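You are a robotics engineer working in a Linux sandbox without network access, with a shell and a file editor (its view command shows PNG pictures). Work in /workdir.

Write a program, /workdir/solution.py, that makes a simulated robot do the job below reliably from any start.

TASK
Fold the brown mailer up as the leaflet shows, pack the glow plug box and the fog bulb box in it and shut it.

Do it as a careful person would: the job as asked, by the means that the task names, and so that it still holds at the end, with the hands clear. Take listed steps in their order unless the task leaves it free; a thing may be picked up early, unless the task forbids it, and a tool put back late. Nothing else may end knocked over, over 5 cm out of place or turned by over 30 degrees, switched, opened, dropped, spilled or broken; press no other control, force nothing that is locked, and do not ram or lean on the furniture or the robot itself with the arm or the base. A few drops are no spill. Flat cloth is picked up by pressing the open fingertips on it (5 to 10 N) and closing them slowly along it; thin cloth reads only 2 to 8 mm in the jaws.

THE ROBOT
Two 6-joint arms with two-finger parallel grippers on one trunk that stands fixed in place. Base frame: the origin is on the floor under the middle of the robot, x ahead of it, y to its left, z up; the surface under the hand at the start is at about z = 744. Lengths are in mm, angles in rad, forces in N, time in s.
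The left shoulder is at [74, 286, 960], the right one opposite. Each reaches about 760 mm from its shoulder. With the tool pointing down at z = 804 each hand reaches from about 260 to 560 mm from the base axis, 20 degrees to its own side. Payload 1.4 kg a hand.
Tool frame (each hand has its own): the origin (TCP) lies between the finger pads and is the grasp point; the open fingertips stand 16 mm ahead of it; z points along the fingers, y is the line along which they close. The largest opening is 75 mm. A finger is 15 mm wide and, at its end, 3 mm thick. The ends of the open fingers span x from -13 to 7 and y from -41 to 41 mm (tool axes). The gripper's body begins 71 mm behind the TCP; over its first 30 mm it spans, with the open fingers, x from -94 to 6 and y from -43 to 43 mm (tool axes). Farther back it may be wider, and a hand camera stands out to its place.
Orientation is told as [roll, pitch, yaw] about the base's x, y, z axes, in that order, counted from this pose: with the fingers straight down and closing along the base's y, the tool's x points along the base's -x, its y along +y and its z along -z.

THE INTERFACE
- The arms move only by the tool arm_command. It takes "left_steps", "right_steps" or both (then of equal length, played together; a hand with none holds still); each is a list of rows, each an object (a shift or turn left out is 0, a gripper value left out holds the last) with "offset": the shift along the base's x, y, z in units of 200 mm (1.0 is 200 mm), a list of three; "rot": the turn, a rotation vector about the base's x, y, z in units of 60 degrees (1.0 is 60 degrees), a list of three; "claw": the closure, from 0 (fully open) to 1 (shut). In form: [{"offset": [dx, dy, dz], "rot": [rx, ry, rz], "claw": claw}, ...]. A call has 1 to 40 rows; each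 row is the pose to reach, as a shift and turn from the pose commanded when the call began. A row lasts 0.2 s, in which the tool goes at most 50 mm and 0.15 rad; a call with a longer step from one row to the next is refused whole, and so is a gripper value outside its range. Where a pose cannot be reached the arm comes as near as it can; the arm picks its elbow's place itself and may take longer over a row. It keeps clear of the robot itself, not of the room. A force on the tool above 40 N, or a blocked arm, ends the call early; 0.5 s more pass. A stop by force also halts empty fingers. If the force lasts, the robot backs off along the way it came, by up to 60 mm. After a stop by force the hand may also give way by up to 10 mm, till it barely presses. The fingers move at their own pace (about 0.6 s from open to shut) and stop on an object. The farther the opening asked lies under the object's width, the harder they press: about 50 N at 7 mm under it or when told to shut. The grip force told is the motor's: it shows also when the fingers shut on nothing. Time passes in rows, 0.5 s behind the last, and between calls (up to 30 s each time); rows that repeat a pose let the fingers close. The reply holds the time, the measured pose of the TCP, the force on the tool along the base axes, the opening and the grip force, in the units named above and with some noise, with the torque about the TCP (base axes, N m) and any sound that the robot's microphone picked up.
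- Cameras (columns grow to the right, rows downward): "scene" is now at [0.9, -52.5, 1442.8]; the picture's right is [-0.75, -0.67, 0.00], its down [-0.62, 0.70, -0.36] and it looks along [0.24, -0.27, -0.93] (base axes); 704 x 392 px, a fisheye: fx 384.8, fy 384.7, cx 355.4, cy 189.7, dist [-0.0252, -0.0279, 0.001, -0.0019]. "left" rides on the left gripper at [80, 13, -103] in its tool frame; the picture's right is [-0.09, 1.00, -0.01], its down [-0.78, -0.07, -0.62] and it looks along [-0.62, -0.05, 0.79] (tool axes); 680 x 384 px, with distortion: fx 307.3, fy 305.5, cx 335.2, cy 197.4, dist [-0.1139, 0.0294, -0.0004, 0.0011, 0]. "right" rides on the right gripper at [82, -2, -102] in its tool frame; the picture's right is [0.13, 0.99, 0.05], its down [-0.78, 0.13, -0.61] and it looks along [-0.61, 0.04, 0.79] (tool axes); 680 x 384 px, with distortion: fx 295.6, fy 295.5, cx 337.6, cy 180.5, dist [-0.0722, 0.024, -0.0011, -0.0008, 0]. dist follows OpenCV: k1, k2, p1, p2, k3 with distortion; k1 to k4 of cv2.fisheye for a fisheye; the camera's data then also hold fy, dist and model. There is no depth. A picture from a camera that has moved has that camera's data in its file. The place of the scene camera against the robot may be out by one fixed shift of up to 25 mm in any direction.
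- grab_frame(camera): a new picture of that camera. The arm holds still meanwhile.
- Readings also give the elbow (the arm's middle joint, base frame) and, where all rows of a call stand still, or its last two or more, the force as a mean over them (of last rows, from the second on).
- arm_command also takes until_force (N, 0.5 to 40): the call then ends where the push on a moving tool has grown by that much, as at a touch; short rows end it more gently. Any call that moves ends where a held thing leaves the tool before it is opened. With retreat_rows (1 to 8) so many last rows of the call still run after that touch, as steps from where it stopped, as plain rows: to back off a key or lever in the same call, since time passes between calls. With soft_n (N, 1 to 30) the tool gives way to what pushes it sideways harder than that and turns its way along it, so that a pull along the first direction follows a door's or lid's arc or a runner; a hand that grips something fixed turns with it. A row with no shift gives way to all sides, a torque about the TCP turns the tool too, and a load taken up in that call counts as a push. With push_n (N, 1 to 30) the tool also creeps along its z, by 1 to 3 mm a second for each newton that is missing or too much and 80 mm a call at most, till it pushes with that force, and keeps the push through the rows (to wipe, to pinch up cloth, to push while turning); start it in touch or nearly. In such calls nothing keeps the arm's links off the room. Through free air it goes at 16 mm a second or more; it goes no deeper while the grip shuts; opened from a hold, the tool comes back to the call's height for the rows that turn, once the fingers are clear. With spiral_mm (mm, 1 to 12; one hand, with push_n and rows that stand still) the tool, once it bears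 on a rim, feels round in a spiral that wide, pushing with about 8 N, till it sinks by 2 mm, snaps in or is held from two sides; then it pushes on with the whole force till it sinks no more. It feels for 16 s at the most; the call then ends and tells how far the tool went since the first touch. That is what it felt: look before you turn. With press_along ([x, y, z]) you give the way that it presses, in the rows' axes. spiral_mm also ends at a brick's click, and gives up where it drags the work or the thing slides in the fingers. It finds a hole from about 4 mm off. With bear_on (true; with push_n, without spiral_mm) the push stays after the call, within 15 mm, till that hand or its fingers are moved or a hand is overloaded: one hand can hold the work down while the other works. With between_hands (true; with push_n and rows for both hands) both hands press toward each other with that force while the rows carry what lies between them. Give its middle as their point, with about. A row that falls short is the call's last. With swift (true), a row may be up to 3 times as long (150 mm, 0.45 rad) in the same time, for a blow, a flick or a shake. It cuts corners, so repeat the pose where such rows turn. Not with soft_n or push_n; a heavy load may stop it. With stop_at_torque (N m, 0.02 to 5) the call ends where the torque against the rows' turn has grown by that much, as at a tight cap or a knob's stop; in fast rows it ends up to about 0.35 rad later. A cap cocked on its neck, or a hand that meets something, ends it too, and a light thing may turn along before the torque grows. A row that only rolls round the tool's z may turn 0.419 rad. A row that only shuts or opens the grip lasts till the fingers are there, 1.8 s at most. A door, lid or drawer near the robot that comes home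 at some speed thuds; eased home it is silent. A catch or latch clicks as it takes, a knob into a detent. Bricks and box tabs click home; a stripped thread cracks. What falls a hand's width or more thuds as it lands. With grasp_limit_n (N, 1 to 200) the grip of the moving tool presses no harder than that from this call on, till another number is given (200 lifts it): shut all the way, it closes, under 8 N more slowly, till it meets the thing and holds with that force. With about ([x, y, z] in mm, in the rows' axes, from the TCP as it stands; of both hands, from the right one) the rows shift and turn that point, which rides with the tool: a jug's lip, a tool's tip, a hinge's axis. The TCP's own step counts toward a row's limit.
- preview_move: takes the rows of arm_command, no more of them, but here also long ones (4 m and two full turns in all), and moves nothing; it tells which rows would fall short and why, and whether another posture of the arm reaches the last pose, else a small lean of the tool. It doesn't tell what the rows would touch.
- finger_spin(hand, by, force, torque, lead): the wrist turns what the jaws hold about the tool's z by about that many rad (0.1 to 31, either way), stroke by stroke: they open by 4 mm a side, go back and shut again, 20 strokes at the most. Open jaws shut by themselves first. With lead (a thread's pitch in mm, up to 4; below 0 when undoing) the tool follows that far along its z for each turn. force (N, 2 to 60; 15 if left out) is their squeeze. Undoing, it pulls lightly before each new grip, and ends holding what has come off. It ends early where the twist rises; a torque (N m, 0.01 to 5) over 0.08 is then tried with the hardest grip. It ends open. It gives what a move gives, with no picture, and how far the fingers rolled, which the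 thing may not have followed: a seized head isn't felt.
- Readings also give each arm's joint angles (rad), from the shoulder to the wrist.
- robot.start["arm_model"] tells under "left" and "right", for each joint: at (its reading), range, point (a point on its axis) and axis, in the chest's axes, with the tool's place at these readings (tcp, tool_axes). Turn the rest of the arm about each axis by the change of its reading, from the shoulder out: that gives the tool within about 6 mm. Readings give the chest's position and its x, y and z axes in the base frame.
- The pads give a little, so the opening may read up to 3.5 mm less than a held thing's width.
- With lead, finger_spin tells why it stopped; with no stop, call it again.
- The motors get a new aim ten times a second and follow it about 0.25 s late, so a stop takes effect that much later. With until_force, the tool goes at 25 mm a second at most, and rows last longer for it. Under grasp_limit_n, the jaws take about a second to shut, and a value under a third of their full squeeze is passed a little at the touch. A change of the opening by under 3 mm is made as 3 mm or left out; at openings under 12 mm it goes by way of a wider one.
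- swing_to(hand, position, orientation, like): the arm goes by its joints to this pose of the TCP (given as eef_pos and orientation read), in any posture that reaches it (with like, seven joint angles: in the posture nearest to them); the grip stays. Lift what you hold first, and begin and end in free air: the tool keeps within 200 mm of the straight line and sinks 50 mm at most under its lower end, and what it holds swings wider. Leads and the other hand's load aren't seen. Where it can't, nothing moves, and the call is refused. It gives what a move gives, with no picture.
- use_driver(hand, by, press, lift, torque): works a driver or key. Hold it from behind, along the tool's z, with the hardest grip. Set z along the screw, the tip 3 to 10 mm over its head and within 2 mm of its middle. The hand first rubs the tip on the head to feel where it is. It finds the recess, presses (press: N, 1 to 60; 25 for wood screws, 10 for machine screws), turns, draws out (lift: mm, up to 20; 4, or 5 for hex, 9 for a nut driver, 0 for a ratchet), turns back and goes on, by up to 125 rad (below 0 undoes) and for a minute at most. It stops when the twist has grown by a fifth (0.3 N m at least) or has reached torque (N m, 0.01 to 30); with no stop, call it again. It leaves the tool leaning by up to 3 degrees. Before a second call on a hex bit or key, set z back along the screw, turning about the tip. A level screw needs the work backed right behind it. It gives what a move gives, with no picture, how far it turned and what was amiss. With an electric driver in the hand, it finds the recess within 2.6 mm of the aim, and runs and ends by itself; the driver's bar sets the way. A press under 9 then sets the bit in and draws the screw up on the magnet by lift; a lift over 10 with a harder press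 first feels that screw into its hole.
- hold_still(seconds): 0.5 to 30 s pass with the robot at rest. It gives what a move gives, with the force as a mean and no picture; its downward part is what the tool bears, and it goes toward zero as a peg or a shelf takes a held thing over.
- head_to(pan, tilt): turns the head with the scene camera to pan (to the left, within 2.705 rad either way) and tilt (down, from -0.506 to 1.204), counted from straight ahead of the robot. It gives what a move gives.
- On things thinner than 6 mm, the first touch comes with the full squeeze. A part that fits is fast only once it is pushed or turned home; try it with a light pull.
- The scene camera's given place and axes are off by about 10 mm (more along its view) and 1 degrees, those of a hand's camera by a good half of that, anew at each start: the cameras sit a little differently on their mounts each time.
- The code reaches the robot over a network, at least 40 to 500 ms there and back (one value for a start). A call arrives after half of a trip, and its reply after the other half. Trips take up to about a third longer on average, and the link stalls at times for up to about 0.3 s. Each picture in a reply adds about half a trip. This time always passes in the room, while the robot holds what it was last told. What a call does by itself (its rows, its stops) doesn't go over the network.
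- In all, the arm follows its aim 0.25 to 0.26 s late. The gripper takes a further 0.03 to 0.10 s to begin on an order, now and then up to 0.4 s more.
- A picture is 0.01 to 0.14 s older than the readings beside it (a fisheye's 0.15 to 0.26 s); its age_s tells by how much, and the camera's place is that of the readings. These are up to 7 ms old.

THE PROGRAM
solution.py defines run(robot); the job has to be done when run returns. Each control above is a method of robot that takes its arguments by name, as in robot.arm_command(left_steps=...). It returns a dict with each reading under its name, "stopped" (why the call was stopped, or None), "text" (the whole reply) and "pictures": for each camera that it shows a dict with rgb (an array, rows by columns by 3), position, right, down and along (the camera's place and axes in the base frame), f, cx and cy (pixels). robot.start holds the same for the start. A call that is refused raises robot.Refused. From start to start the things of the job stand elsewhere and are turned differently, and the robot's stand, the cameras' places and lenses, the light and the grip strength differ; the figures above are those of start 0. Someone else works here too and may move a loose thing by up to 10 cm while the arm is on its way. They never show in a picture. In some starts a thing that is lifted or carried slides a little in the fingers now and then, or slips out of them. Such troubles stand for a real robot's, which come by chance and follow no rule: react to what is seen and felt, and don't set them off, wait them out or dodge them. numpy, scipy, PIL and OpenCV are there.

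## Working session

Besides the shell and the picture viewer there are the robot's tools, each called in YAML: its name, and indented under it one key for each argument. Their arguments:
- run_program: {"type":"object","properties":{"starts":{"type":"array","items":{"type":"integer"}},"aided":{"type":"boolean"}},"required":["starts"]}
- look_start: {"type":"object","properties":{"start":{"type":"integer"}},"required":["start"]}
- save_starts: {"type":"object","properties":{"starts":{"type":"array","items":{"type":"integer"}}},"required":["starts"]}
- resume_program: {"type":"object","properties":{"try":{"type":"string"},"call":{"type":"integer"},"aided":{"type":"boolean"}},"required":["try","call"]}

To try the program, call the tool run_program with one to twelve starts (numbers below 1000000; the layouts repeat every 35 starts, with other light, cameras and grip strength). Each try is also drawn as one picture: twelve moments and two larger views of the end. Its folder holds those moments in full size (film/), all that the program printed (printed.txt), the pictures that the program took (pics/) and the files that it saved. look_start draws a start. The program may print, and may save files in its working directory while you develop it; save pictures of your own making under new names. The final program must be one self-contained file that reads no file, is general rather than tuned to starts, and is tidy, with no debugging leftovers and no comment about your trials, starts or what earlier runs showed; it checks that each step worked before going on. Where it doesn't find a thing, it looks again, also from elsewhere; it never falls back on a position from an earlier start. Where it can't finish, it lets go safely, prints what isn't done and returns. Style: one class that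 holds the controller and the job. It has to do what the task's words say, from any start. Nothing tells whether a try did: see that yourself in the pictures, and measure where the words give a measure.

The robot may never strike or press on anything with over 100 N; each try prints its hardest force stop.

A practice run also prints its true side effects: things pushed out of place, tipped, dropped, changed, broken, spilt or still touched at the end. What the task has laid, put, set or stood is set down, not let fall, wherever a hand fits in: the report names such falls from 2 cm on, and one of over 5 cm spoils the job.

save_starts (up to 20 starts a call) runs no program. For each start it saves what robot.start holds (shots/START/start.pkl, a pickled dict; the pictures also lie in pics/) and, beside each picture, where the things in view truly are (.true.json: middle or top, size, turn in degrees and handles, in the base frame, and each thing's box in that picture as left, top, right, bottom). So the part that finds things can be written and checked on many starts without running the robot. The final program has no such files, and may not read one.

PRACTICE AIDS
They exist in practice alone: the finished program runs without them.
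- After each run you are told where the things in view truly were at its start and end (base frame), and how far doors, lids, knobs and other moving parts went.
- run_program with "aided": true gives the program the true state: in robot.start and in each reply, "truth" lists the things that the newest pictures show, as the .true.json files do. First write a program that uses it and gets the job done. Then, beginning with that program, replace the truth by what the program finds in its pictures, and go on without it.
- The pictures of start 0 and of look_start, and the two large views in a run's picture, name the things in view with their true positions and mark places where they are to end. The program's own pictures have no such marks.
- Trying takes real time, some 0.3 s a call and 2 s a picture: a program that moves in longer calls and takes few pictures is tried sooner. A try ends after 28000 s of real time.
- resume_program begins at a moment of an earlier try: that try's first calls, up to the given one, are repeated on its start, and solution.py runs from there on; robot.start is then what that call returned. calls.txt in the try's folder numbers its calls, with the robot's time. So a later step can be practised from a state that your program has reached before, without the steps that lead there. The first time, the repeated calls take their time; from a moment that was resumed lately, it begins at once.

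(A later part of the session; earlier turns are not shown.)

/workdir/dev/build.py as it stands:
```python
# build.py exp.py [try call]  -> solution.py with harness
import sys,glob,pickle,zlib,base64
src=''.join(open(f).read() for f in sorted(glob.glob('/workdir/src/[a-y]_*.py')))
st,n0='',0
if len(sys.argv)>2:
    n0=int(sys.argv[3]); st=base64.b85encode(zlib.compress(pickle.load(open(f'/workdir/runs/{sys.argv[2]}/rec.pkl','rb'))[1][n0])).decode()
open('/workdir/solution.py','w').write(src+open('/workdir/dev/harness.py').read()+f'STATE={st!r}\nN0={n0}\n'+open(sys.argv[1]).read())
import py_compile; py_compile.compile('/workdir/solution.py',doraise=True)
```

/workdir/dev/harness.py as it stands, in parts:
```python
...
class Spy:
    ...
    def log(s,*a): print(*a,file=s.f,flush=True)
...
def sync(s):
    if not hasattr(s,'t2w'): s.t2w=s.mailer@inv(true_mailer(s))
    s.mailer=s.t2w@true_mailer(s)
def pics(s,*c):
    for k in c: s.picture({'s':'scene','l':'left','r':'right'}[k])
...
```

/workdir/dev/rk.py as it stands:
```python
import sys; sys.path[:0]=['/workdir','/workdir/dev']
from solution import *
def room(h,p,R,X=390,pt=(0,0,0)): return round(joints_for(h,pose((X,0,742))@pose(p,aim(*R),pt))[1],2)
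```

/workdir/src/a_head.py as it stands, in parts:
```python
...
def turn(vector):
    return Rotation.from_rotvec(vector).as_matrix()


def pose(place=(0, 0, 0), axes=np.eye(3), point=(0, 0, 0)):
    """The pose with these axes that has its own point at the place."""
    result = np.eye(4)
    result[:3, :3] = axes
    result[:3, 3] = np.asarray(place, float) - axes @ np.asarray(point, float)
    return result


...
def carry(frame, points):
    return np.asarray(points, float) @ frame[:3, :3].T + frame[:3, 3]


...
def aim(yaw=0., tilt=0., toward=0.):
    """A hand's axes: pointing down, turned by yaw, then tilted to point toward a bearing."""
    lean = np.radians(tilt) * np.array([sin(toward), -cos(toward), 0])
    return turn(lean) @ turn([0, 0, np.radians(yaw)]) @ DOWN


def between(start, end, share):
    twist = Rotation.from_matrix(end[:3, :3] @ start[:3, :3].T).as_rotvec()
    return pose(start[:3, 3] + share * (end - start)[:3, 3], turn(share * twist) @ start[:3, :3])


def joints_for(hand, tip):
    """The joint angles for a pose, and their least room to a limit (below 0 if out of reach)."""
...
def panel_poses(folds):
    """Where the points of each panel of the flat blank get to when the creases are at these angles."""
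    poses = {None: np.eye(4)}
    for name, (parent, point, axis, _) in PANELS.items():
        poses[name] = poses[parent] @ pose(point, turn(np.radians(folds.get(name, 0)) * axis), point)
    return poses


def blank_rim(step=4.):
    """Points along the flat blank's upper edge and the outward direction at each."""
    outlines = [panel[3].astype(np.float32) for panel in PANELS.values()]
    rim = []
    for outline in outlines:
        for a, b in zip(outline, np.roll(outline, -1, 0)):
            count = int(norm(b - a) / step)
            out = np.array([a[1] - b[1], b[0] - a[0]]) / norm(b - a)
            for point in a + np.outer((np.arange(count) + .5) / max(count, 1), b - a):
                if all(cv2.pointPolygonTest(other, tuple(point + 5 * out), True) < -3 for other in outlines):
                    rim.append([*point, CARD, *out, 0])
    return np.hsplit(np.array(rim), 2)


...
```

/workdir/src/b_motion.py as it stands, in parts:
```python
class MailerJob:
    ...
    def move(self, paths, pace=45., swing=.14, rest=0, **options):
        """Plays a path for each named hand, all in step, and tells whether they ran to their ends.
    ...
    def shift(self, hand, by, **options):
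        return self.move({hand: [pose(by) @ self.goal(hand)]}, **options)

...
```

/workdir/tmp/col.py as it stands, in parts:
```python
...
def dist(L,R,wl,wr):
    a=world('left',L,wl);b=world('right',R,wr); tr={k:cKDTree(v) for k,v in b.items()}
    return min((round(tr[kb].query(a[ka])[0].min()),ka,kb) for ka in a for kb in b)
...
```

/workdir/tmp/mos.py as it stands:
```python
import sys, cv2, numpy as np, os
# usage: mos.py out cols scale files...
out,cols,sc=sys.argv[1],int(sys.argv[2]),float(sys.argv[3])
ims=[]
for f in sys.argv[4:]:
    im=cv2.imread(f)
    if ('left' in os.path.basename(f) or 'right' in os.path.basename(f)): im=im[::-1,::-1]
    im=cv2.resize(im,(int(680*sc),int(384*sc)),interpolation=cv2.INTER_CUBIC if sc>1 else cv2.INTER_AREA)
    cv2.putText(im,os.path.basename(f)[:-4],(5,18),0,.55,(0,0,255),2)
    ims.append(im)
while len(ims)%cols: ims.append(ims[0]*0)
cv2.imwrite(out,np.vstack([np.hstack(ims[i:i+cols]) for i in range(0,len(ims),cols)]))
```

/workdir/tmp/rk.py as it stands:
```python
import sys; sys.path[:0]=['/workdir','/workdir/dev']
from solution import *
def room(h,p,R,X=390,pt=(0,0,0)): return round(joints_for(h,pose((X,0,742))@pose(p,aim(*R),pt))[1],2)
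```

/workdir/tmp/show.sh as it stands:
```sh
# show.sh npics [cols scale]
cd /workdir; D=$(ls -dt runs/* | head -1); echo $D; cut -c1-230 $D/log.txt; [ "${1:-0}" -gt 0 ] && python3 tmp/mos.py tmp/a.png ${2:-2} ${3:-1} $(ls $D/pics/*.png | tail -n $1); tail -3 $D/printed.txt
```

View /workdir/tmp/b.png

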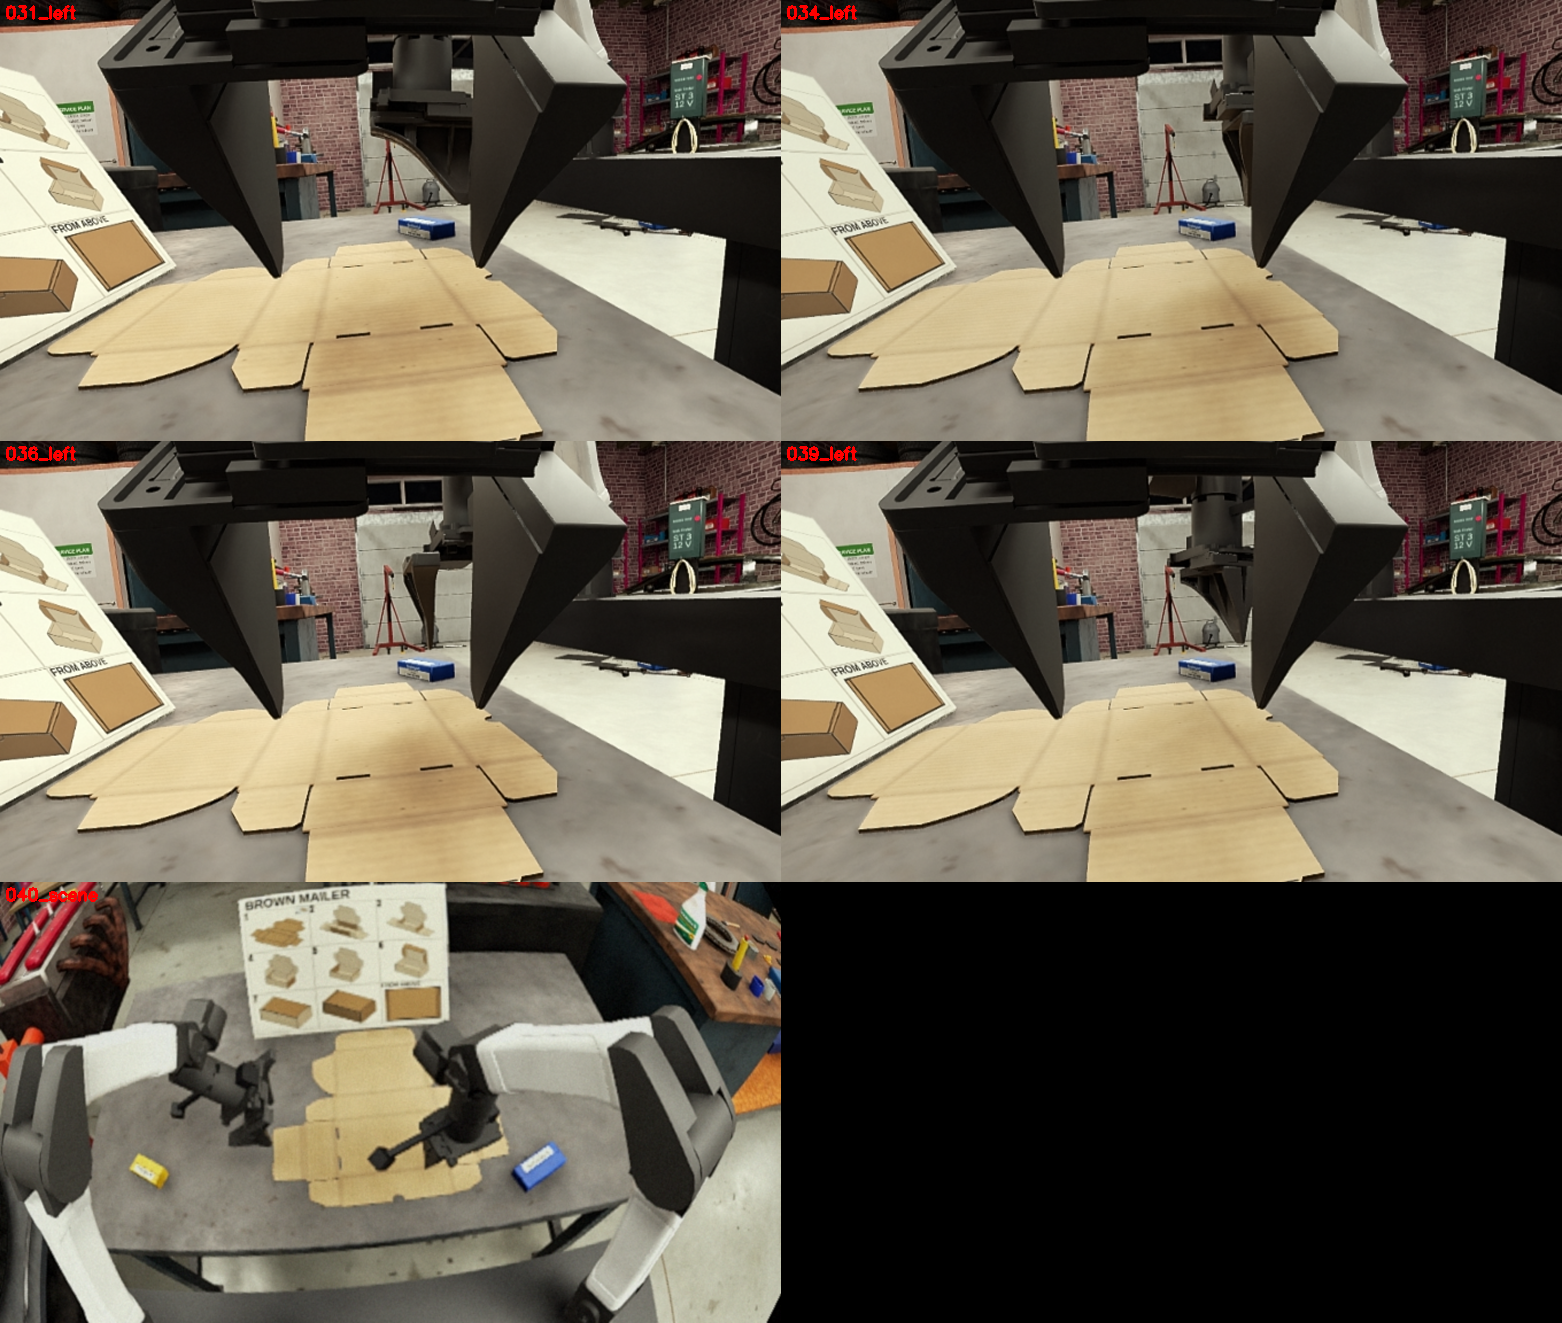

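```bash
cd /workdir
cat > tmp/t.py <<'E'
from rk import *
def W(th,lean,r,y): 
    return panel_poses({'front':th})['front']@pose((-56.5-r,y,1.5),turn([0,-np.pi/2,0])@aim(90,lean,90))
for X in (330,420):
  for y in (-70,-30):
    for lean in (0,15,25,35): print(X,y,lean,[float(round(joints_for('right',pose((X,0,742))@W(t,lean,15,y))[1],2)) for t in (40,60,90,110,125,135,145)])
E
python3 tmp/t.py
cat > tmp/e.py <<'E'
class Dev(MailerJob):
    def main(s):
        h='right'; y=-55
        B=np.array([-3,-37.5,0])
        P=lambda t,z,x=0:pose((-38+x,y,z),aim(90,t,0),B)
        for lim in (14,17):
            s.move({h:[(P(0,25),75)]},rest=2); s.move({h:[P(0,-10)]},pace=8,rest=1)
            s.move({h:[(P(0,-10),40)]},grasp_limit_n=lim); log(s.reading['right_finger_force'])
            for t in (-8,-14,-20,-28,-36):
                s.move({h:[P(t,-10+t*.15)]},swing=.02); log(s.reading['right_finger_force'],s.reading['right_torque']); a=s.robot.T['front wall']['now']
                if a<5: break
            if a>10: break
            s.shift(h,(-6,0,50)); s.pics('r'); s.sync()
        s.pics('r')
E
python3 dev/build.py tmp/e.py 015_start10 63
```

```text
330 -70 0 [0.65, 0.74, 0.94, 0.57, 0.25, -0.0, -0.31]
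330 -70 15 [0.35, 0.46, 0.83, 0.81, 0.47, 0.22, -0.07]
330 -70 25 [0.2, 0.3, 0.69, 0.97, 0.61, 0.36, 0.08]
330 -70 35 [-0.09, 0.17, 0.56, 0.85, 0.73, 0.51, 0.23]
330 -30 0 [0.69, 0.92, 0.87, 0.5, 0.17, -0.12, -0.52]
330 -30 15 [0.52, 0.62, 0.96, 0.78, 0.44, 0.18, -0.14]
330 -30 25 [0.35, 0.45, 0.8, 0.98, 0.63, 0.37, 0.07]
330 -30 35 [0.16, 0.31, 0.66, 0.86, 0.71, 0.56, 0.27]
420 -70 0 [0.72, 0.91, 0.79, 0.3, -0.32, -0.46, -0.68]
420 -70 15 [0.47, 0.66, 1.04, 0.54, 0.08, -0.39, -0.53]
420 -70 25 [0.35, 0.53, 1.04, 0.68, 0.24, -0.13, -0.49]
420 -70 35 [0.14, 0.44, 0.93, 0.82, 0.4, 0.07, -0.45]
420 -30 0 [0.78, 1.08, 0.71, 0.2, -0.32, -0.59, -0.85]
420 -30 15 [0.62, 0.8, 1.0, 0.5, -0.01, -0.36, -0.62]
420 -30 25 [0.48, 0.66, 1.14, 0.68, 0.22, -0.3, -0.45]
420 -30 35 [0.28, 0.54, 1.01, 0.84, 0.43, 0.08, -0.38]
```

resume_program:
  try: "015_start10"
  call: 63
  aided: true

```text
start 10: the program ran to its end; ended at 135 s after 15 calls; force stops 0; side effects: none; picture: runs/019_start10/film.png
truly, at the start (base frame, mm): brown mailer middle [429.0, -73.0, 749.0], turned -90.0 degrees; glow plug box middle [341.0, -331.0, 760.0], turned 115.0 degrees; brown mailer inside top [433.0, -73.0, 751.0], turned -90.0 degrees; fog bulb box middle [407.0, 386.0, 761.0], turned -118.0 degrees; brown mailer right front ear middle [348.0, -193.0, 749.0], turned to -0.0 degrees (shut 90.0, open 0.0); brown mailer left front ear middle [347.0, 46.0, 749.0], turned to -0.0 degrees (shut 90.0, open 0.0); brown mailer right outer wall middle [430.0, -198.0, 749.0], turned to -0.0 degrees (shut 90.0, open 0.0); brown mailer right wall top middle [430.0, -228.0, 749.0], turned to 0.0 degrees (shut 90.0, open 0.0); brown mailer right inner wall middle [430.0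, -258.0, 749.0], turned to 0.0 degrees (shut 90.0, open 0.0); brown mailer left inner wall middle [429.0, 111.0, 749.0], turned to 0.0 degrees (shut 90.0, open 0.0); brown mailer left wall top middle [429.0, 81.0, 749.0], turned to 0.0 degrees (shut 90.0, open 0.0); brown mailer left outer wall middle [429.0, 52.0, 749.0], turned to -0.0 degrees (shut 90.0, open 0.0); brown mailer front wall middle [347.0, -74.0, 749.0], turned to 0.0 degrees (shut 90.0, open 0.0); brown mailer right back ear middle [511.0, -193.0, 749.0], turned to 0.0 degrees (shut 90.0, open 0.0); brown mailer left back ear middle [511.0, 46.0, 749.0], turned to 0.0 degrees (shut 90.0, open 0.0); brown mailer back wall middle [512.0, -73.0, 749.0], turned to -0.0 degrees (shut 90.0, open 0.0)
truly, at the end (base frame, mm): brown mailer middle [383.0, -10.0, 749.0], turned -94.0 degrees; brown mailer inside top [387.0, -11.0, 751.0], turned -94.0 degrees; fog bulb box middle [407.0, 386.0, 761.0], turned -118.0 degrees; brown mailer front wall middle [301.0, -4.0, 749.0], turned to 0.2 degrees (shut 90.0, open 0.0); brown mailer right front ear middle [293.0, -123.0, 749.0], turned to 0.0 degrees (shut 90.0, open 0.0); brown mailer right outer wall middle [374.0, -135.0, 749.0], turned to 0.0 degrees (shut 90.0, open 0.0); brown mailer right wall top middle [372.0, -165.0, 749.0], turned to 0.1 degrees (shut 90.0, open 0.0); brown mailer right inner wall middle [369.0, -194.0, 749.0], turned to -0.0 degrees (shut 90.0, open 0.0); brown mailer back wall middle [466.0, -17.0, 749.0], turned to -0.0 degrees (shut 90.0, open 0.0); brown mailer right back ear middle [456.0, -136.0, 749.0], turned to 0.0 degrees (shut 90.0, open 0.0); brown mailer left front ear middle [311.0, 115.0, 749.0], turned to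 0.0 degrees (shut 90.0, open 0.0); brown mailer left outer wall middle [393.0, 114.0, 749.0], turned to 0.0 degrees (shut 90.0, open 0.0); brown mailer left wall top middle [395.0, 144.0, 749.0], turned to 0.4 degrees (shut 90.0, open 0.0); brown mailer left back ear middle [474.0, 103.0, 749.0], turned to 0.1 degrees (shut 90.0, open 0.0); brown mailer lid middle [547.0, -23.0, 749.0], turned to -0.0 degrees (shut 90.0, open 0.0); brown mailer left inner wall middle [397.0, 173.0, 750.0], turned to 0.0 degrees (shut 90.0, open 0.0)
truly, parts that move: brown mailer right front ear turns from 90 (shut) to 0 (open) degrees: -0 at the start, -0 to -0 on the way, 0 at the end; brown mailer left front ear turns from 90 (shut) to 0 (open) degrees: -0 at the start, -0 to -0 on the way, 0 at the end; brown mailer right outer wall turns from 90 (shut) to 0 (open) degrees: -0 at the start, -0 to -0 on the way, 0 at the end; brown mailer right wall top turns from 90 (shut) to 0 (open) degrees: 0 at the start, 0 to 0.1 on the way, 0.1 at the end; brown mailer right inner wall turns from 90 (shut) to 0 (open) degrees: 0 at the start, 0 to 0 on the way, -0 at the end; brown mailer left inner wall turns from 90 (shut) to 0 (open) degrees: 0 at the start, 0 to 0 on the way, 0 at the end; brown mailer left wall top turns from 90 (shut) to 0 (open) degrees: 0 at the start, 0 to 0.4 on the way, 0.4 at the end; brown mailer left outer wall turns from 90 (shut) to 0 (open) degrees: -0 at the start, -0 to -0 on the way, 0 at the end
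```

```bash
cd /workdir && sh tmp/show.sh
```

```text
runs/019_start10
64 r(-75 -58 25) e(-2.9 -1.0 0.6) F(-2 -3 -0) w75 M(-7 -4 2|0/0) 
65 r(-76 -58 -10) e(-3.3 -3.0 11.4) F(-6 3 26) w74 M(-7 -4 2|0/0) 
66 r(-76 -58 -10) e(-0.8 -3.5 11.0) F(-4 4 24) w68 M(-7 -4 2|0/0) 
14.6
67 r(-75 -58 -6) e(-0.6 -3.4 12.1) F(-5 4 23) w68 M(-7 -4 2|0/0) F=10
12.1 [0.13, -1.03, 0.29]
68 r(-74 -58 -3) e(7.7 -2.9 10.1) F(2 2 19) w42 M(-9 -4 2|0/0) 
0.0 [0.11, -0.51, -0.01]
69 r(-80 -58 47) e(3.7 0.8 -4.3) F(0 1 -1) w39 M(-11 -4 2|0/0) 
71 r(-76 -58 25) e(-2.3 -1.2 -2.0) F(2 2 -0) w75 M(-8 -4 2|0/0) 
72 r(-76 -58 -10) e(-1.6 -3.0 11.5) F(-7 4 27) w74 M(-8 -4 2|0/0) 
73 r(-76 -58 -10) e(-0.5 -4.0 11.0) F(-4 4 25) w70 M(-8 -4 2|0/0) 
14.9
74 r(-75 -58 -6) e(0.4 -3.0 12.3) F(-5 2 23) w70 M(-8 -4 2|0/0) F=11
13.9 [0.19, -1.04, 0.24]
75 r(-74 -58 -3) e(4.9 -3.7 10.4) F(3 2 20) w52 M(-9 -3 2|0/0) 
0.0 [0.12, -0.6, 0.02]
76 r(-80 -58 47) e(3.7 1.6 -3.7) F(-0 -0 1) w40 M(-11 -4 2|0/0) 
t= 134.2
```

```bash
cd /workdir
cat > tmp/e.py <<'E'
def on(name,folds,p): return carry(panel_poses(folds)[name],p)
HOLD=lambda z:pose((22,28,z),aim(-60,14,-100),(-3,0,0))
PUSH=lambda th,r,t=24:pose(on('front',{'front':th},(-56.5-r,-45,-2.5)),aim(90,t,50))
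class Dev(MailerJob):
    def main(s):
        h='right'; s.sync(); s.shift(h,(-30,0,0),grasp_limit_n=200)
        s.move({h:[(pose((-120,-45,25),aim(90,24,50)),0)],'left':[(HOLD(30),0)]},rest=2)
        s.move({h:[pose((-119,-45,2),aim(90,24,50))],'left':[HOLD(-9)]},pace=8,rest=1)
        s.move({h:[PUSH(4,33)]},pace=6)
        for a,b in ((4,30),(30,60),(60,90),(90,120),(120,140),(140,150),(150,160),(160,170)):
            s.move({h:[PUSH(t,np.interp(t,[40,100],[33,40])) for t in np.linspace(a,b,5)[1:]]},pace=6)
            if s.robot.T['front wall']['now']>137: break
        s.pics('r','l')
        s.move({h:[PUSH(t,40) for t in np.arange(b,45,-6)]},pace=6)
        for k in range(2):
            s.move({h:[PUSH(t,40) for t in np.linspace(50,b,10)]},pace=12)
            s.move({h:[PUSH(t,40) for t in np.arange(b,45,-6)]},pace=6)
E
python3 dev/build.py tmp/e.py 017_start10 91
cat > tmp/t.py <<'E'
from col import *
M=pose((400,0,742))
for t in (0,60,100,140,160): print(dist(M@HOLD(3),M@PUSH(t,40),0,0))
E
python3 tmp/t.py
```

```text
(71, 'body', 'body')
(66, 'body', 'body')
(51, 'body', 'body')
(26, 'body', 'body')
(13, 'body', 'body')
```

resume_program:
  try: "017_start10"
  call: 91
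  aided: true

```text
start 10: the program ran to its end; ended at 200 s after 19 calls; force stops 0; side effects: pk mailer is still touched; picture: runs/020_start10/film.png
truly, at the start (base frame, mm): brown mailer middle [429.0, -73.0, 749.0], turned -90.0 degrees; glow plug box middle [341.0, -331.0, 760.0], turned 115.0 degrees; brown mailer inside top [433.0, -73.0, 751.0], turned -90.0 degrees; fog bulb box middle [407.0, 386.0, 761.0], turned -118.0 degrees; brown mailer right front ear middle [348.0, -193.0, 749.0], turned to -0.0 degrees (shut 90.0, open 0.0); brown mailer left front ear middle [347.0, 46.0, 749.0], turned to -0.0 degrees (shut 90.0, open 0.0); brown mailer right outer wall middle [430.0, -198.0, 749.0], turned to -0.0 degrees (shut 90.0, open 0.0); brown mailer right wall top middle [430.0, -228.0, 749.0], turned to 0.0 degrees (shut 90.0, open 0.0); brown mailer right inner wall middle [430.0, -258.0, 749.0], turned to 0.0 degrees (shut 90.0, open 0.0); brown mailer left inner wall middle [429.0, 111.0, 749.0], turned to 0.0 degrees (shut 90.0, open 0.0); brown mailer left wall top middle [429.0, 81.0, 749.0], turned to 0.0 degrees (shut 90.0, open 0.0); brown mailer left outer wall middle [429.0, 52.0, 749.0], turned to -0.0 degrees (shut 90.0, open 0.0); brown mailer front wall middle [347.0, -74.0, 749.0], turned to 0.0 degrees (shut 90.0, open 0.0); brown mailer right back ear middle [511.0, -193.0, 749.0], turned to 0.0 degrees (shut 90.0, open 0.0); brown mailer left back ear middle [511.0, 46.0, 749.0], turned to 0.0 degrees (shut 90.0, open 0.0); brown mailer back wall middle [512.0, -73.0, 749.0], turned to -0.0 degrees (shut 90.0, open 0.0)
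truly, at the end (base frame, mm): brown mailer middle [406.0, -17.0, 749.0], turned -94.0 degrees; glow plug box middle [341.0, -331.0, 760.0], turned 115.0 degrees; brown mailer inside top [410.0, -17.0, 751.0], turned -94.0 degrees; brown mailer front wall middle [324.0, -12.0, 754.0], turned to 9.5 degrees (shut 90.0, open 0.0); brown mailer back wall middle [489.0, -22.0, 749.0], turned to 0.0 degrees (shut 90.0, open 0.0); brown mailer right front ear middle [317.0, -131.0, 753.0], turned to 0.0 degrees (shut 90.0, open 0.0); brown mailer left outer wall middle [414.0, 108.0, 749.0], turned to 0.3 degrees (shut 90.0, open 0.0); brown mailer left back ear middle [495.0, 97.0, 749.0], turned to 0.1 degrees (shut 90.0, open 0.0); brown mailer left wall top middle [415.0, 138.0, 750.0], turned to 0.4 degrees (shut 90.0, open 0.0); brown mailer left front ear middle [332.0, 107.0, 753.0], turned to 0.0 degrees (shut 90.0, open 0.0); brown mailer right outer wall middle [398.0, -142.0, 749.0], turned to 0.0 degrees (shut 90.0, open 0.0); brown mailer left inner wall middle [417.0, 167.0, 750.0], turned to 0.0 degrees (shut 90.0, open 0.0); brown mailer lid middle [570.0, -27.0, 749.0], turned to -0.0 degrees (shut 90.0, open 0.0); brown mailer right wall top middle [396.0, -172.0, 749.0], turned to 0.1 degrees (shut 90.0, open 0.0); brown mailer left lid wing middle [578.0, 79.0, 749.0], turned to 0.0 degrees (shut 90.0, open 0.0); brown mailer right back ear middle [480.0, -141.0, 749.0], turned to 0.1 degrees (shut 90.0, open 0.0)
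truly, parts that move: brown mailer right front ear turns from 90 (shut) to 0 (open) degrees: -0 at the start, -0 to -0 on the way, 0 at the end; brown mailer left front ear turns from 90 (shut) to 0 (open) degrees: -0 at the start, -0 to -0 on the way, 0 at the end; brown mailer right outer wall turns from 90 (shut) to 0 (open) degrees: -0 at the start, -0 to 0.2 on the way, 0 at the end; brown mailer right wall top turns from 90 (shut) to 0 (open) degrees: 0 at the start, 0 to 0.1 on the way, 0.1 at the end; brown mailer right inner wall turns from 90 (shut) to 0 (open) degrees: 0 at the start, 0 to 0 on the way, -0 at the end; brown mailer left inner wall turns from 90 (shut) to 0 (open) degrees: 0 at the start, 0 to 0 on the way, 0 at the end; brown mailer left wall top turns from 90 (shut) to 0 (open) degrees: 0 at the start, 0 to 0.4 on the way, 0.4 at the end; brown mailer left outer wall turns from 90 (shut) to 0 (open) degrees: -0 at the start, -0 to 0.3 on the way, 0.3 at the end
```

```bash
cd /workdir && sh tmp/show.sh 2 2 .8
```

```text
runs/020_start10
92 r(-119 -48 55) e(-0.9 -3.9 -1.2) F(2 0 -2) w75 M(-7 -5 2|0/0) F=6
93 l(20 31 29) e(1.2 -0.0 2.2) F(-4 2 1) w0 r(-120 -45 25) e(-2.3 -1.4 -1.5) F(1 2 -1) w0 M(-7 -5 2|0/0) F=6
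94 l(20 31 -10) e(-3.4 1.8 13.0) F(0 0 20) w0 r(-119 -45 2) e(-2.2 -2.5 1.4) F(-4 -3 10) w0 M(-7 -5 2|0/0) F=6
95 r(-90 -45 -0) e(-29.5 -5.1 -0.7) F(-16 -3 35) w0 M(-7 -5 2|0/0) F=6
96 r(-87 -45 15) e(-20.1 -3.9 -8.0) F(-4 2 -1) w0 M(-6 -5 2|0/0) F=7
97 r(-78 -45 30) e(-5.5 -1.8 -4.2) F(0 1 -1) w0 M(-1 -6 2|2/0) F=10
98 r(-60 -45 40) e(1.4 1.5 0.5) F(-1 -1 0) w0 M(-1 -6 2|2/0) F=10
99 r(-40 -45 38) e(1.8 0.7 1.0) F(-1 -1 1) w0 M(-1 -6 2|2/0) F=10
100 r(-28 -45 30) e(-0.4 -2.0 0.5) F(-2 -1 1) w0 M(-1 -6 2|2/0) F=10
101 r(-24 -45 25) e(-1.2 -2.6 0.5) F(-2 -1 1) w0 M(-1 -6 2|2/0) F=10
102 r(-20 -45 19) e(-1.6 -2.5 0.4) F(-2 -2 2) w0 M(-1 -6 2|2/0) F=10
103 r(-18 -45 12) e(-1.3 -2.3 -0.0) F(-2 -0 1) w0 M(-1 -6 2|2/0) F=10
106 r(-85 -45 30) e(-1.1 -1.4 -0.6) F(1 0 -0) w0 M(-1 -6 2|2/0) F=10
107 r(-18 -45 12) e(-2.7 -3.8 0.5) F(-2 -1 0) w0 M(-1 -6 2|2/0) F=10
108 r(-85 -45 30) e(-1.8 -1.4 -0.2) F(0 0 1) w0 M(-1 -6 2|2/0) F=10
109 r(-18 -45 12) e(-2.6 -3.8 -0.1) F(-2 -1 0) w0 M(-1 -6 2|2/0) F=10
110 r(-85 -45 30) e(-1.5 -1.3 -0.6) F(0 1 0) w0 M(-1 -6 2|2/0) F=10
t= 199.4
```

View /workdir/tmp/a.png

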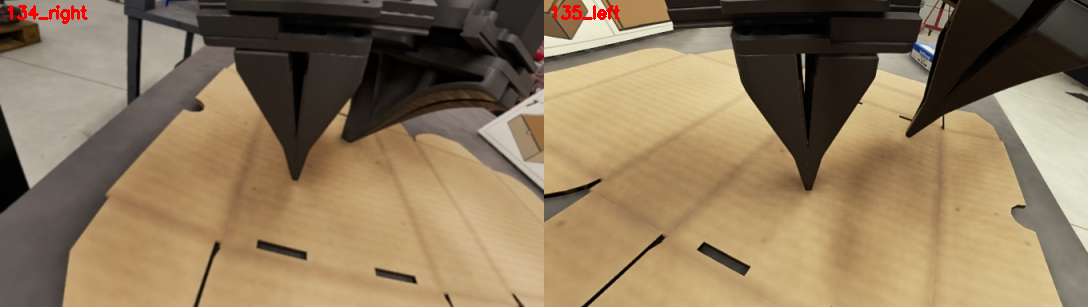

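```bash
cd /workdir && python3 - <<'E'
s=open('src/a_head.py').read()
s=s.replace('''def between(start''','''def finger_at(place, axes, opening=0., finger=0):
    """The station that has a fingertip (-1, 1 or 0 for the middle) at a place, its lowest corner at that height."""
    point = np.array([-2, finger * opening / 2, 0])
    sides = (0, 2.5 * finger) if finger else (-opening / 2 - 2.5, opening / 2 + 2.5)
    lowest = min(axes[2] @ (x, y, 0) for x in (-7.5, 7.5) for y in sides)
    return pose(np.subtract(place, (0, 0, lowest)), axes, point), opening


def between(start''')
s=s.replace('''def blank_rim''','''def on_panel(name, folds, point):
    return carry(panel_poses(folds)[name], point)


def blank_rim''')
open('src/a_head.py','w').write(s)
E
cat > tmp/e.py <<'E'
HOLD=lambda z:finger_at((24,32,z),aim(-60,14,-100))
R=aim(90,48,35); A=lambda p:finger_at(p,R,40,1)
PUSH=lambda th,r:A(on_panel('front',{'front':th},(-56.5-r,-50,0)))
class Dev(MailerJob):
    def main(s):
        h='right'; s.sync(); s.shift(h,(-20,-20,20)); s.shift('left',(0,0,30))
        s.move({h:[A((-120,-50,20))],'left':[HOLD(30)]},rest=2)
        s.move({h:[A((-119,-50,2))],'left':[HOLD(-9)]},pace=8,rest=1)
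        s.move({h:[A((-92,-50,4))]},pace=6)
        for a,b in ((8,30),(30,60),(60,90),(90,120),(120,140),(140,150),(150,160),(160,170)):
            s.move({h:[PUSH(t,np.interp(t,[40,100],[33,40])) for t in np.linspace(a,b,5)[1:]]},pace=6)
            if s.robot.T['front wall']['now']>137: break
        s.pics('r','l')
        s.move({h:[PUSH(t,40) for t in np.arange(b,45,-6)]},pace=6)
        for k in range(2):
            s.move({h:[PUSH(t,40) for t in np.linspace(50,b,10)]},pace=12)
            s.move({h:[PUSH(t,40) for t in np.arange(b,45,-6)]},pace=6)
E
python3 dev/build.py tmp/e.py 020_start10 110
```

```text
(no output)
```

resume_program:
  try: "020_start10"
  call: 110
  aided: true

```text
start 10: the program ran to its end; ended at 240 s after 20 calls; force stops 2, the hardest at 61 N; side effects: the hand isn't clear of pk mailer; picture: runs/021_start10/film.png
truly, at the start (base frame, mm): brown mailer middle [429.0, -73.0, 749.0], turned -90.0 degrees; glow plug box middle [341.0, -331.0, 760.0], turned 115.0 degrees; brown mailer inside top [433.0, -73.0, 751.0], turned -90.0 degrees; fog bulb box middle [407.0, 386.0, 761.0], turned -118.0 degrees; brown mailer right front ear middle [348.0, -193.0, 749.0], turned to -0.0 degrees (shut 90.0, open 0.0); brown mailer left front ear middle [347.0, 46.0, 749.0], turned to -0.0 degrees (shut 90.0, open 0.0); brown mailer right outer wall middle [430.0, -198.0, 749.0], turned to -0.0 degrees (shut 90.0, open 0.0); brown mailer right wall top middle [430.0, -228.0, 749.0], turned to 0.0 degrees (shut 90.0, open 0.0); brown mailer right inner wall middle [430.0, -258.0, 749.0], turned to 0.0 degrees (shut 90.0, open 0.0); brown mailer left inner wall middle [429.0, 111.0, 749.0], turned to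 0.0 degrees (shut 90.0, open 0.0); brown mailer left wall top middle [429.0, 81.0, 749.0], turned to 0.0 degrees (shut 90.0, open 0.0); brown mailer left outer wall middle [429.0, 52.0, 749.0], turned to -0.0 degrees (shut 90.0, open 0.0); brown mailer front wall middle [347.0, -74.0, 749.0], turned to 0.0 degrees (shut 90.0, open 0.0); brown mailer right back ear middle [511.0, -193.0, 749.0], turned to 0.0 degrees (shut 90.0, open 0.0); brown mailer left back ear middle [511.0, 46.0, 749.0], turned to 0.0 degrees (shut 90.0, open 0.0); brown mailer back wall middle [512.0, -73.0, 749.0], turned to -0.0 degrees (shut 90.0, open 0.0)
truly, at the end (base frame, mm): brown mailer middle [418.0, -20.0, 749.0], turned -87.0 degrees; glow plug box middle [341.0, -331.0, 760.0], turned 115.0 degrees; brown mailer inside top [422.0, -20.0, 751.0], turned -87.0 degrees; fog bulb box middle [407.0, 386.0, 761.0], turned -118.0 degrees; brown mailer front wall middle [336.0, -25.0, 754.0], turned to 9.4 degrees (shut 90.0, open 0.0); brown mailer back wall middle [501.0, -16.0, 749.0], turned to 0.0 degrees (shut 90.0, open 0.0); brown mailer right front ear middle [343.0, -144.0, 753.0], turned to 0.0 degrees (shut 90.0, open 0.0); brown mailer left outer wall middle [412.0, 104.0, 749.0], turned to 0.2 degrees (shut 90.0, open 0.0); brown mailer left back ear middle [494.0, 103.0, 749.0], turned to 0.1 degrees (shut 90.0, open 0.0); brown mailer left wall top middle [410.0, 134.0, 750.0], turned to 0.4 degrees (shut 90.0, open 0.0); brown mailer left front ear middle [331.0, 95.0, 753.0], turned to 0.0 degrees (shut 90.0, open 0.0); brown mailer right outer wall middle [424.0, -145.0, 749.0], turned to 0.0 degrees (shut 90.0, open 0.0); brown mailer left inner wall middle [409.0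, 163.0, 750.0], turned to 0.0 degrees (shut 90.0, open 0.0); brown mailer right wall top middle [426.0, -175.0, 749.0], turned to 0.1 degrees (shut 90.0, open 0.0); brown mailer lid middle [582.0, -12.0, 749.0], turned to -0.0 degrees (shut 90.0, open 0.0); brown mailer left lid wing middle [578.0, 94.0, 749.0], turned to 0.0 degrees (shut 90.0, open 0.0)
truly, parts that move: brown mailer right front ear turns from 90 (shut) to 0 (open) degrees: -0 at the start, -0 to -0 on the way, 0 at the end; brown mailer left front ear turns from 90 (shut) to 0 (open) degrees: -0 at the start, -0 to -0 on the way, 0 at the end; brown mailer right outer wall turns from 90 (shut) to 0 (open) degrees: -0 at the start, -0 to 0.2 on the way, 0 at the end; brown mailer right wall top turns from 90 (shut) to 0 (open) degrees: 0 at the start, 0 to 0.1 on the way, 0.1 at the end; brown mailer right inner wall turns from 90 (shut) to 0 (open) degrees: 0 at the start, 0 to 0 on the way, -0 at the end; brown mailer left inner wall turns from 90 (shut) to 0 (open) degrees: 0 at the start, 0 to 0 on the way, 0 at the end; brown mailer left wall top turns from 90 (shut) to 0 (open) degrees: 0 at the start, 0 to 0.4 on the way, 0.4 at the end; brown mailer left outer wall turns from 90 (shut) to 0 (open) degrees: -0 at the start, -0 to 0.3 on the way, 0.2 at the end
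```

```bash
cd /workdir && sh tmp/show.sh 2 2 .8
```

```text
runs/021_start10
111 r(-114 -59 50) e(2.9 4.1 -0.7) F(2 1 -1) w0 M(-8 -4 2|-0/0) F=10
112 l(16 31 20) e(1.1 -0.1 -3.7) F(0 -0 -1) w0 M(-8 -4 2|-0/0) F=10
113 l(23 34 31) e(0.0 -0.6 -2.4) F(-1 1 -1) w0 r(-104 -55 36) e(-1.9 -1.4 -2.8) F(-0 -1 1) w40 M(-8 -4 2|-0/0) F=10
114 l(23 34 -8) e(-2.0 0.2 11.4) F(1 -0 17) w0 r(-103 -55 18) e(-2.2 -3.4 -0.6) F(-16 -7 23) w40 M(-8 -4 2|-0/0) F=10
115 r(-76 -55 20) e(-29.3 -3.3 -2.3) F(-6 -3 10) w40 M(-8 -4 2|-0/0) F=10 !! stopped in row 3 (right hand): the force on the tool passed its limit at 61 N (the readings are from after the stop); the commanded pose is now the me
116 r(-70 -55 33) e(-35.2 -3.4 -15.2) F(-6 -2 11) w40 M(-8 -4 2|1/0) F=10 !! stopped in row 4 (right hand): the force on the tool passed its limit at 57 N (the readings are from after the stop); the commanded pose is now the me
117 r(-60 -55 47) e(2.6 0.2 -0.1) F(0 1 -3) w40 M(5 -6 2|7/0) F=9
118 r(-42 -55 56) e(2.6 -0.3 0.5) F(-1 -0 -0) w40 M(5 -6 2|7/0) F=9
119 r(-22 -55 53) e(0.7 -1.2 0.8) F(-1 -1 0) w40 M(5 -6 2|7/0) F=9
120 r(-11 -55 44) e(-0.2 -3.2 -2.0) F(-1 -1 2) w40 M(5 -6 2|7/0) F=9
121 r(-7 -55 39) e(-0.3 -2.6 -1.2) F(-2 0 1) w40 M(5 -6 2|7/0) F=9
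122 r(-4 -55 33) e(-0.6 -3.0 -1.7) F(-1 -0 1) w40 M(5 -6 2|7/0) F=9
123 r(-1 -55 26) e(-0.7 -2.5 -1.2) F(-2 -0 2) w40 M(5 -6 2|7/0) F=9
126 r(-67 -55 47) e(0.1 -0.7 -1.5) F(0 -1 1) w40 M(5 -6 2|7/0) F=9
127 r(-1 -55 26) e(-2.0 -3.7 -2.1) F(-2 -1 2) w40 M(5 -6 2|7/0) F=9
128 r(-67 -55 47) e(0.5 -0.9 -2.2) F(1 -0 1) w40 M(5 -6 2|7/0) F=9
129 r(-1 -55 26) e(-1.3 -4.2 -2.4) F(-1 -0 1) w40 M(5 -6 2|7/0) F=9
130 r(-67 -55 47) e(0.4 -0.6 -1.0) F(-0 0 1) w40 M(5 -6 2|7/0) F=9
t= 240.4
```

View /workdir/tmp/a.png

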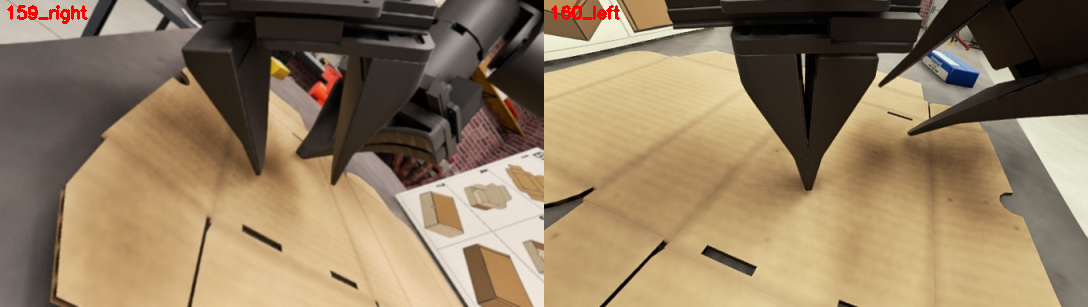

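```bash
cd /workdir
cat > tmp/e.py <<'E'
HOLD=lambda z:finger_at((22,28,z),aim(-60,14,-100))
PUSH=lambda th,r,t=24:pose(on_panel('front',{'front':th},(-56.5-r,-45,-2.5)),aim(90,t,55))
class Dev(MailerJob):
    def main(s):
        h='right'; s.sync(); s.shift('left',(0,0,30)); s.shift('left',(0,130,30)); y=-55
        B=np.array([-3,-37.5,0]); P=lambda t,z,x=0:pose((-42+x,y,z),aim(90,t,0),B)
        for k in range(2):
            s.move({h:[(P(0,35),75)]},rest=2); s.move({h:[P(0,-8)]},pace=8,rest=1)
            s.move({h:[(P(0,-8),30)]},grasp_limit_n=13)
            for t in (-10,-20,-30):
                s.move({h:[P(t,-8+t*.15)]},swing=.03); log(s.reading['right_finger_force'],s.reading['right_torque'])
            s.move({h:[P(-15,-8),P(0,-8)]},swing=.04)
            s.move({h:[(P(0,4),55),(P(0,35),75)]},pace=8); s.pics('r'); s.sync()
        s.move({h:[(P(0,60),75),(pose((-120,-45,60),aim(90,24,55)),0)]},grasp_limit_n=200)
        s.move({h:[(pose((-120,-45,25),aim(90,24,55)),0)],'left':[HOLD(30)]},rest=2)
        s.move({h:[pose((-119,-45,10),aim(90,24,55))],'left':[HOLD(-10)]},pace=8,rest=1)
        s.move({h:[PUSH(22,36)]},pace=6)
        for a,b in ((22,45),(45,70),(70,90),(90,120),(120,140),(140,150),(150,160),(160,170)):
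            s.move({h:[PUSH(t,np.interp(t,[40,100],[34,40])) for t in np.linspace(a,b,5)[1:]]},pace=6)
            if s.robot.T['front wall']['now']>137: break
        s.pics('r','l')
        s.move({h:[PUSH(t,40) for t in np.arange(b,45,-6)]},pace=6)
        for k in range(2):
            s.move({h:[PUSH(t,40) for t in np.linspace(50,b,10)]},pace=12)
            s.move({h:[PUSH(t,40) for t in np.arange(b,45,-6)]},pace=6)
E
python3 dev/build.py tmp/e.py 020_start10 110
```

```text
(no output)
```

resume_program:
  try: "020_start10"
  call: 110
  aided: true

```text
start 10: the program ran to its end; ended at 272 s after 39 calls; force stops 0; side effects: pk mailer is still touched; picture: runs/022_start10/film.png
truly, at the start (base frame, mm): brown mailer middle [429.0, -73.0, 749.0], turned -90.0 degrees; glow plug box middle [341.0, -331.0, 760.0], turned 115.0 degrees; brown mailer inside top [433.0, -73.0, 751.0], turned -90.0 degrees; fog bulb box middle [407.0, 386.0, 761.0], turned -118.0 degrees; brown mailer right front ear middle [348.0, -193.0, 749.0], turned to -0.0 degrees (shut 90.0, open 0.0); brown mailer left front ear middle [347.0, 46.0, 749.0], turned to -0.0 degrees (shut 90.0, open 0.0); brown mailer right outer wall middle [430.0, -198.0, 749.0], turned to -0.0 degrees (shut 90.0, open 0.0); brown mailer right wall top middle [430.0, -228.0, 749.0], turned to 0.0 degrees (shut 90.0, open 0.0); brown mailer right inner wall middle [430.0, -258.0, 749.0], turned to 0.0 degrees (shut 90.0, open 0.0); brown mailer left inner wall middle [429.0, 111.0, 749.0], turned to 0.0 degrees (shut 90.0, open 0.0); brown mailer left wall top middle [429.0, 81.0, 749.0], turned to 0.0 degrees (shut 90.0, open 0.0); brown mailer left outer wall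 middle [429.0, 52.0, 749.0], turned to -0.0 degrees (shut 90.0, open 0.0); brown mailer front wall middle [347.0, -74.0, 749.0], turned to 0.0 degrees (shut 90.0, open 0.0); brown mailer right back ear middle [511.0, -193.0, 749.0], turned to 0.0 degrees (shut 90.0, open 0.0); brown mailer left back ear middle [511.0, 46.0, 749.0], turned to 0.0 degrees (shut 90.0, open 0.0); brown mailer back wall middle [512.0, -73.0, 749.0], turned to -0.0 degrees (shut 90.0, open 0.0)
truly, at the end (base frame, mm): brown mailer middle [411.0, -26.0, 749.0], turned -91.0 degrees; glow plug box middle [341.0, -331.0, 760.0], turned 115.0 degrees; brown mailer inside top [415.0, -26.0, 751.0], turned -91.0 degrees; fog bulb box middle [407.0, 386.0, 761.0], turned -118.0 degrees; brown mailer front wall middle [329.0, -25.0, 756.0], turned to 13.9 degrees (shut 90.0, open 0.0); brown mailer back wall middle [494.0, -27.0, 749.0], turned to -0.0 degrees (shut 90.0, open 0.0); brown mailer right front ear middle [328.0, -144.0, 755.0], turned to 0.1 degrees (shut 90.0, open 0.0); brown mailer left outer wall middle [413.0, 99.0, 749.0], turned to 0.4 degrees (shut 90.0, open 0.0); brown mailer right outer wall middle [409.0, -151.0, 749.0], turned to 0.2 degrees (shut 90.0, open 0.0); brown mailer left back ear middle [494.0, 92.0, 749.0], turned to 0.1 degrees (shut 90.0, open 0.0); brown mailer right wall top middle [408.0, -181.0, 749.0], turned to 0.0 degrees (shut 90.0, open 0.0); brown mailer left wall top middle [413.0, 129.0, 750.0], turned to 0.4 degrees (shut 90.0, open 0.0); brown mailer left front ear middle [332.0, 95.0, 755.0], turned to 0.1 degrees (shut 90.0, open 0.0); brown mailer right back ear middle [491.0, -147.0, 749.0], turned to 0.1 degrees (shut 90.0, open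 0.0); brown mailer right inner wall middle [408.0, -210.0, 750.0], turned to -0.0 degrees (shut 90.0, open 0.0); brown mailer lid middle [575.0, -29.0, 749.0], turned to 0.0 degrees (shut 90.0, open 0.0)
truly, parts that move: brown mailer right front ear turns from 90 (shut) to 0 (open) degrees: -0 at the start, -0 to 0.1 on the way, 0.1 at the end; brown mailer left front ear turns from 90 (shut) to 0 (open) degrees: -0 at the start, -0 to 0.1 on the way, 0.1 at the end; brown mailer right outer wall turns from 90 (shut) to 0 (open) degrees: -0 at the start, -0 to 1.5 on the way, 0.2 at the end; brown mailer right wall top turns from 90 (shut) to 0 (open) degrees: 0 at the start, 0 to 0.1 on the way, 0 at the end; brown mailer right inner wall turns from 90 (shut) to 0 (open) degrees: 0 at the start, 0 to 0 on the way, -0 at the end; brown mailer left inner wall turns from 90 (shut) to 0 (open) degrees: 0 at the start, 0 to 0 on the way, 0 at the end; brown mailer left wall top turns from 90 (shut) to 0 (open) degrees: 0 at the start, 0 to 0.4 on the way, 0.4 at the end; brown mailer left outer wall turns from 90 (shut) to 0 (open) degrees: -0 at the start, -0 to 1.3 on the way, 0.4 at the end
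```

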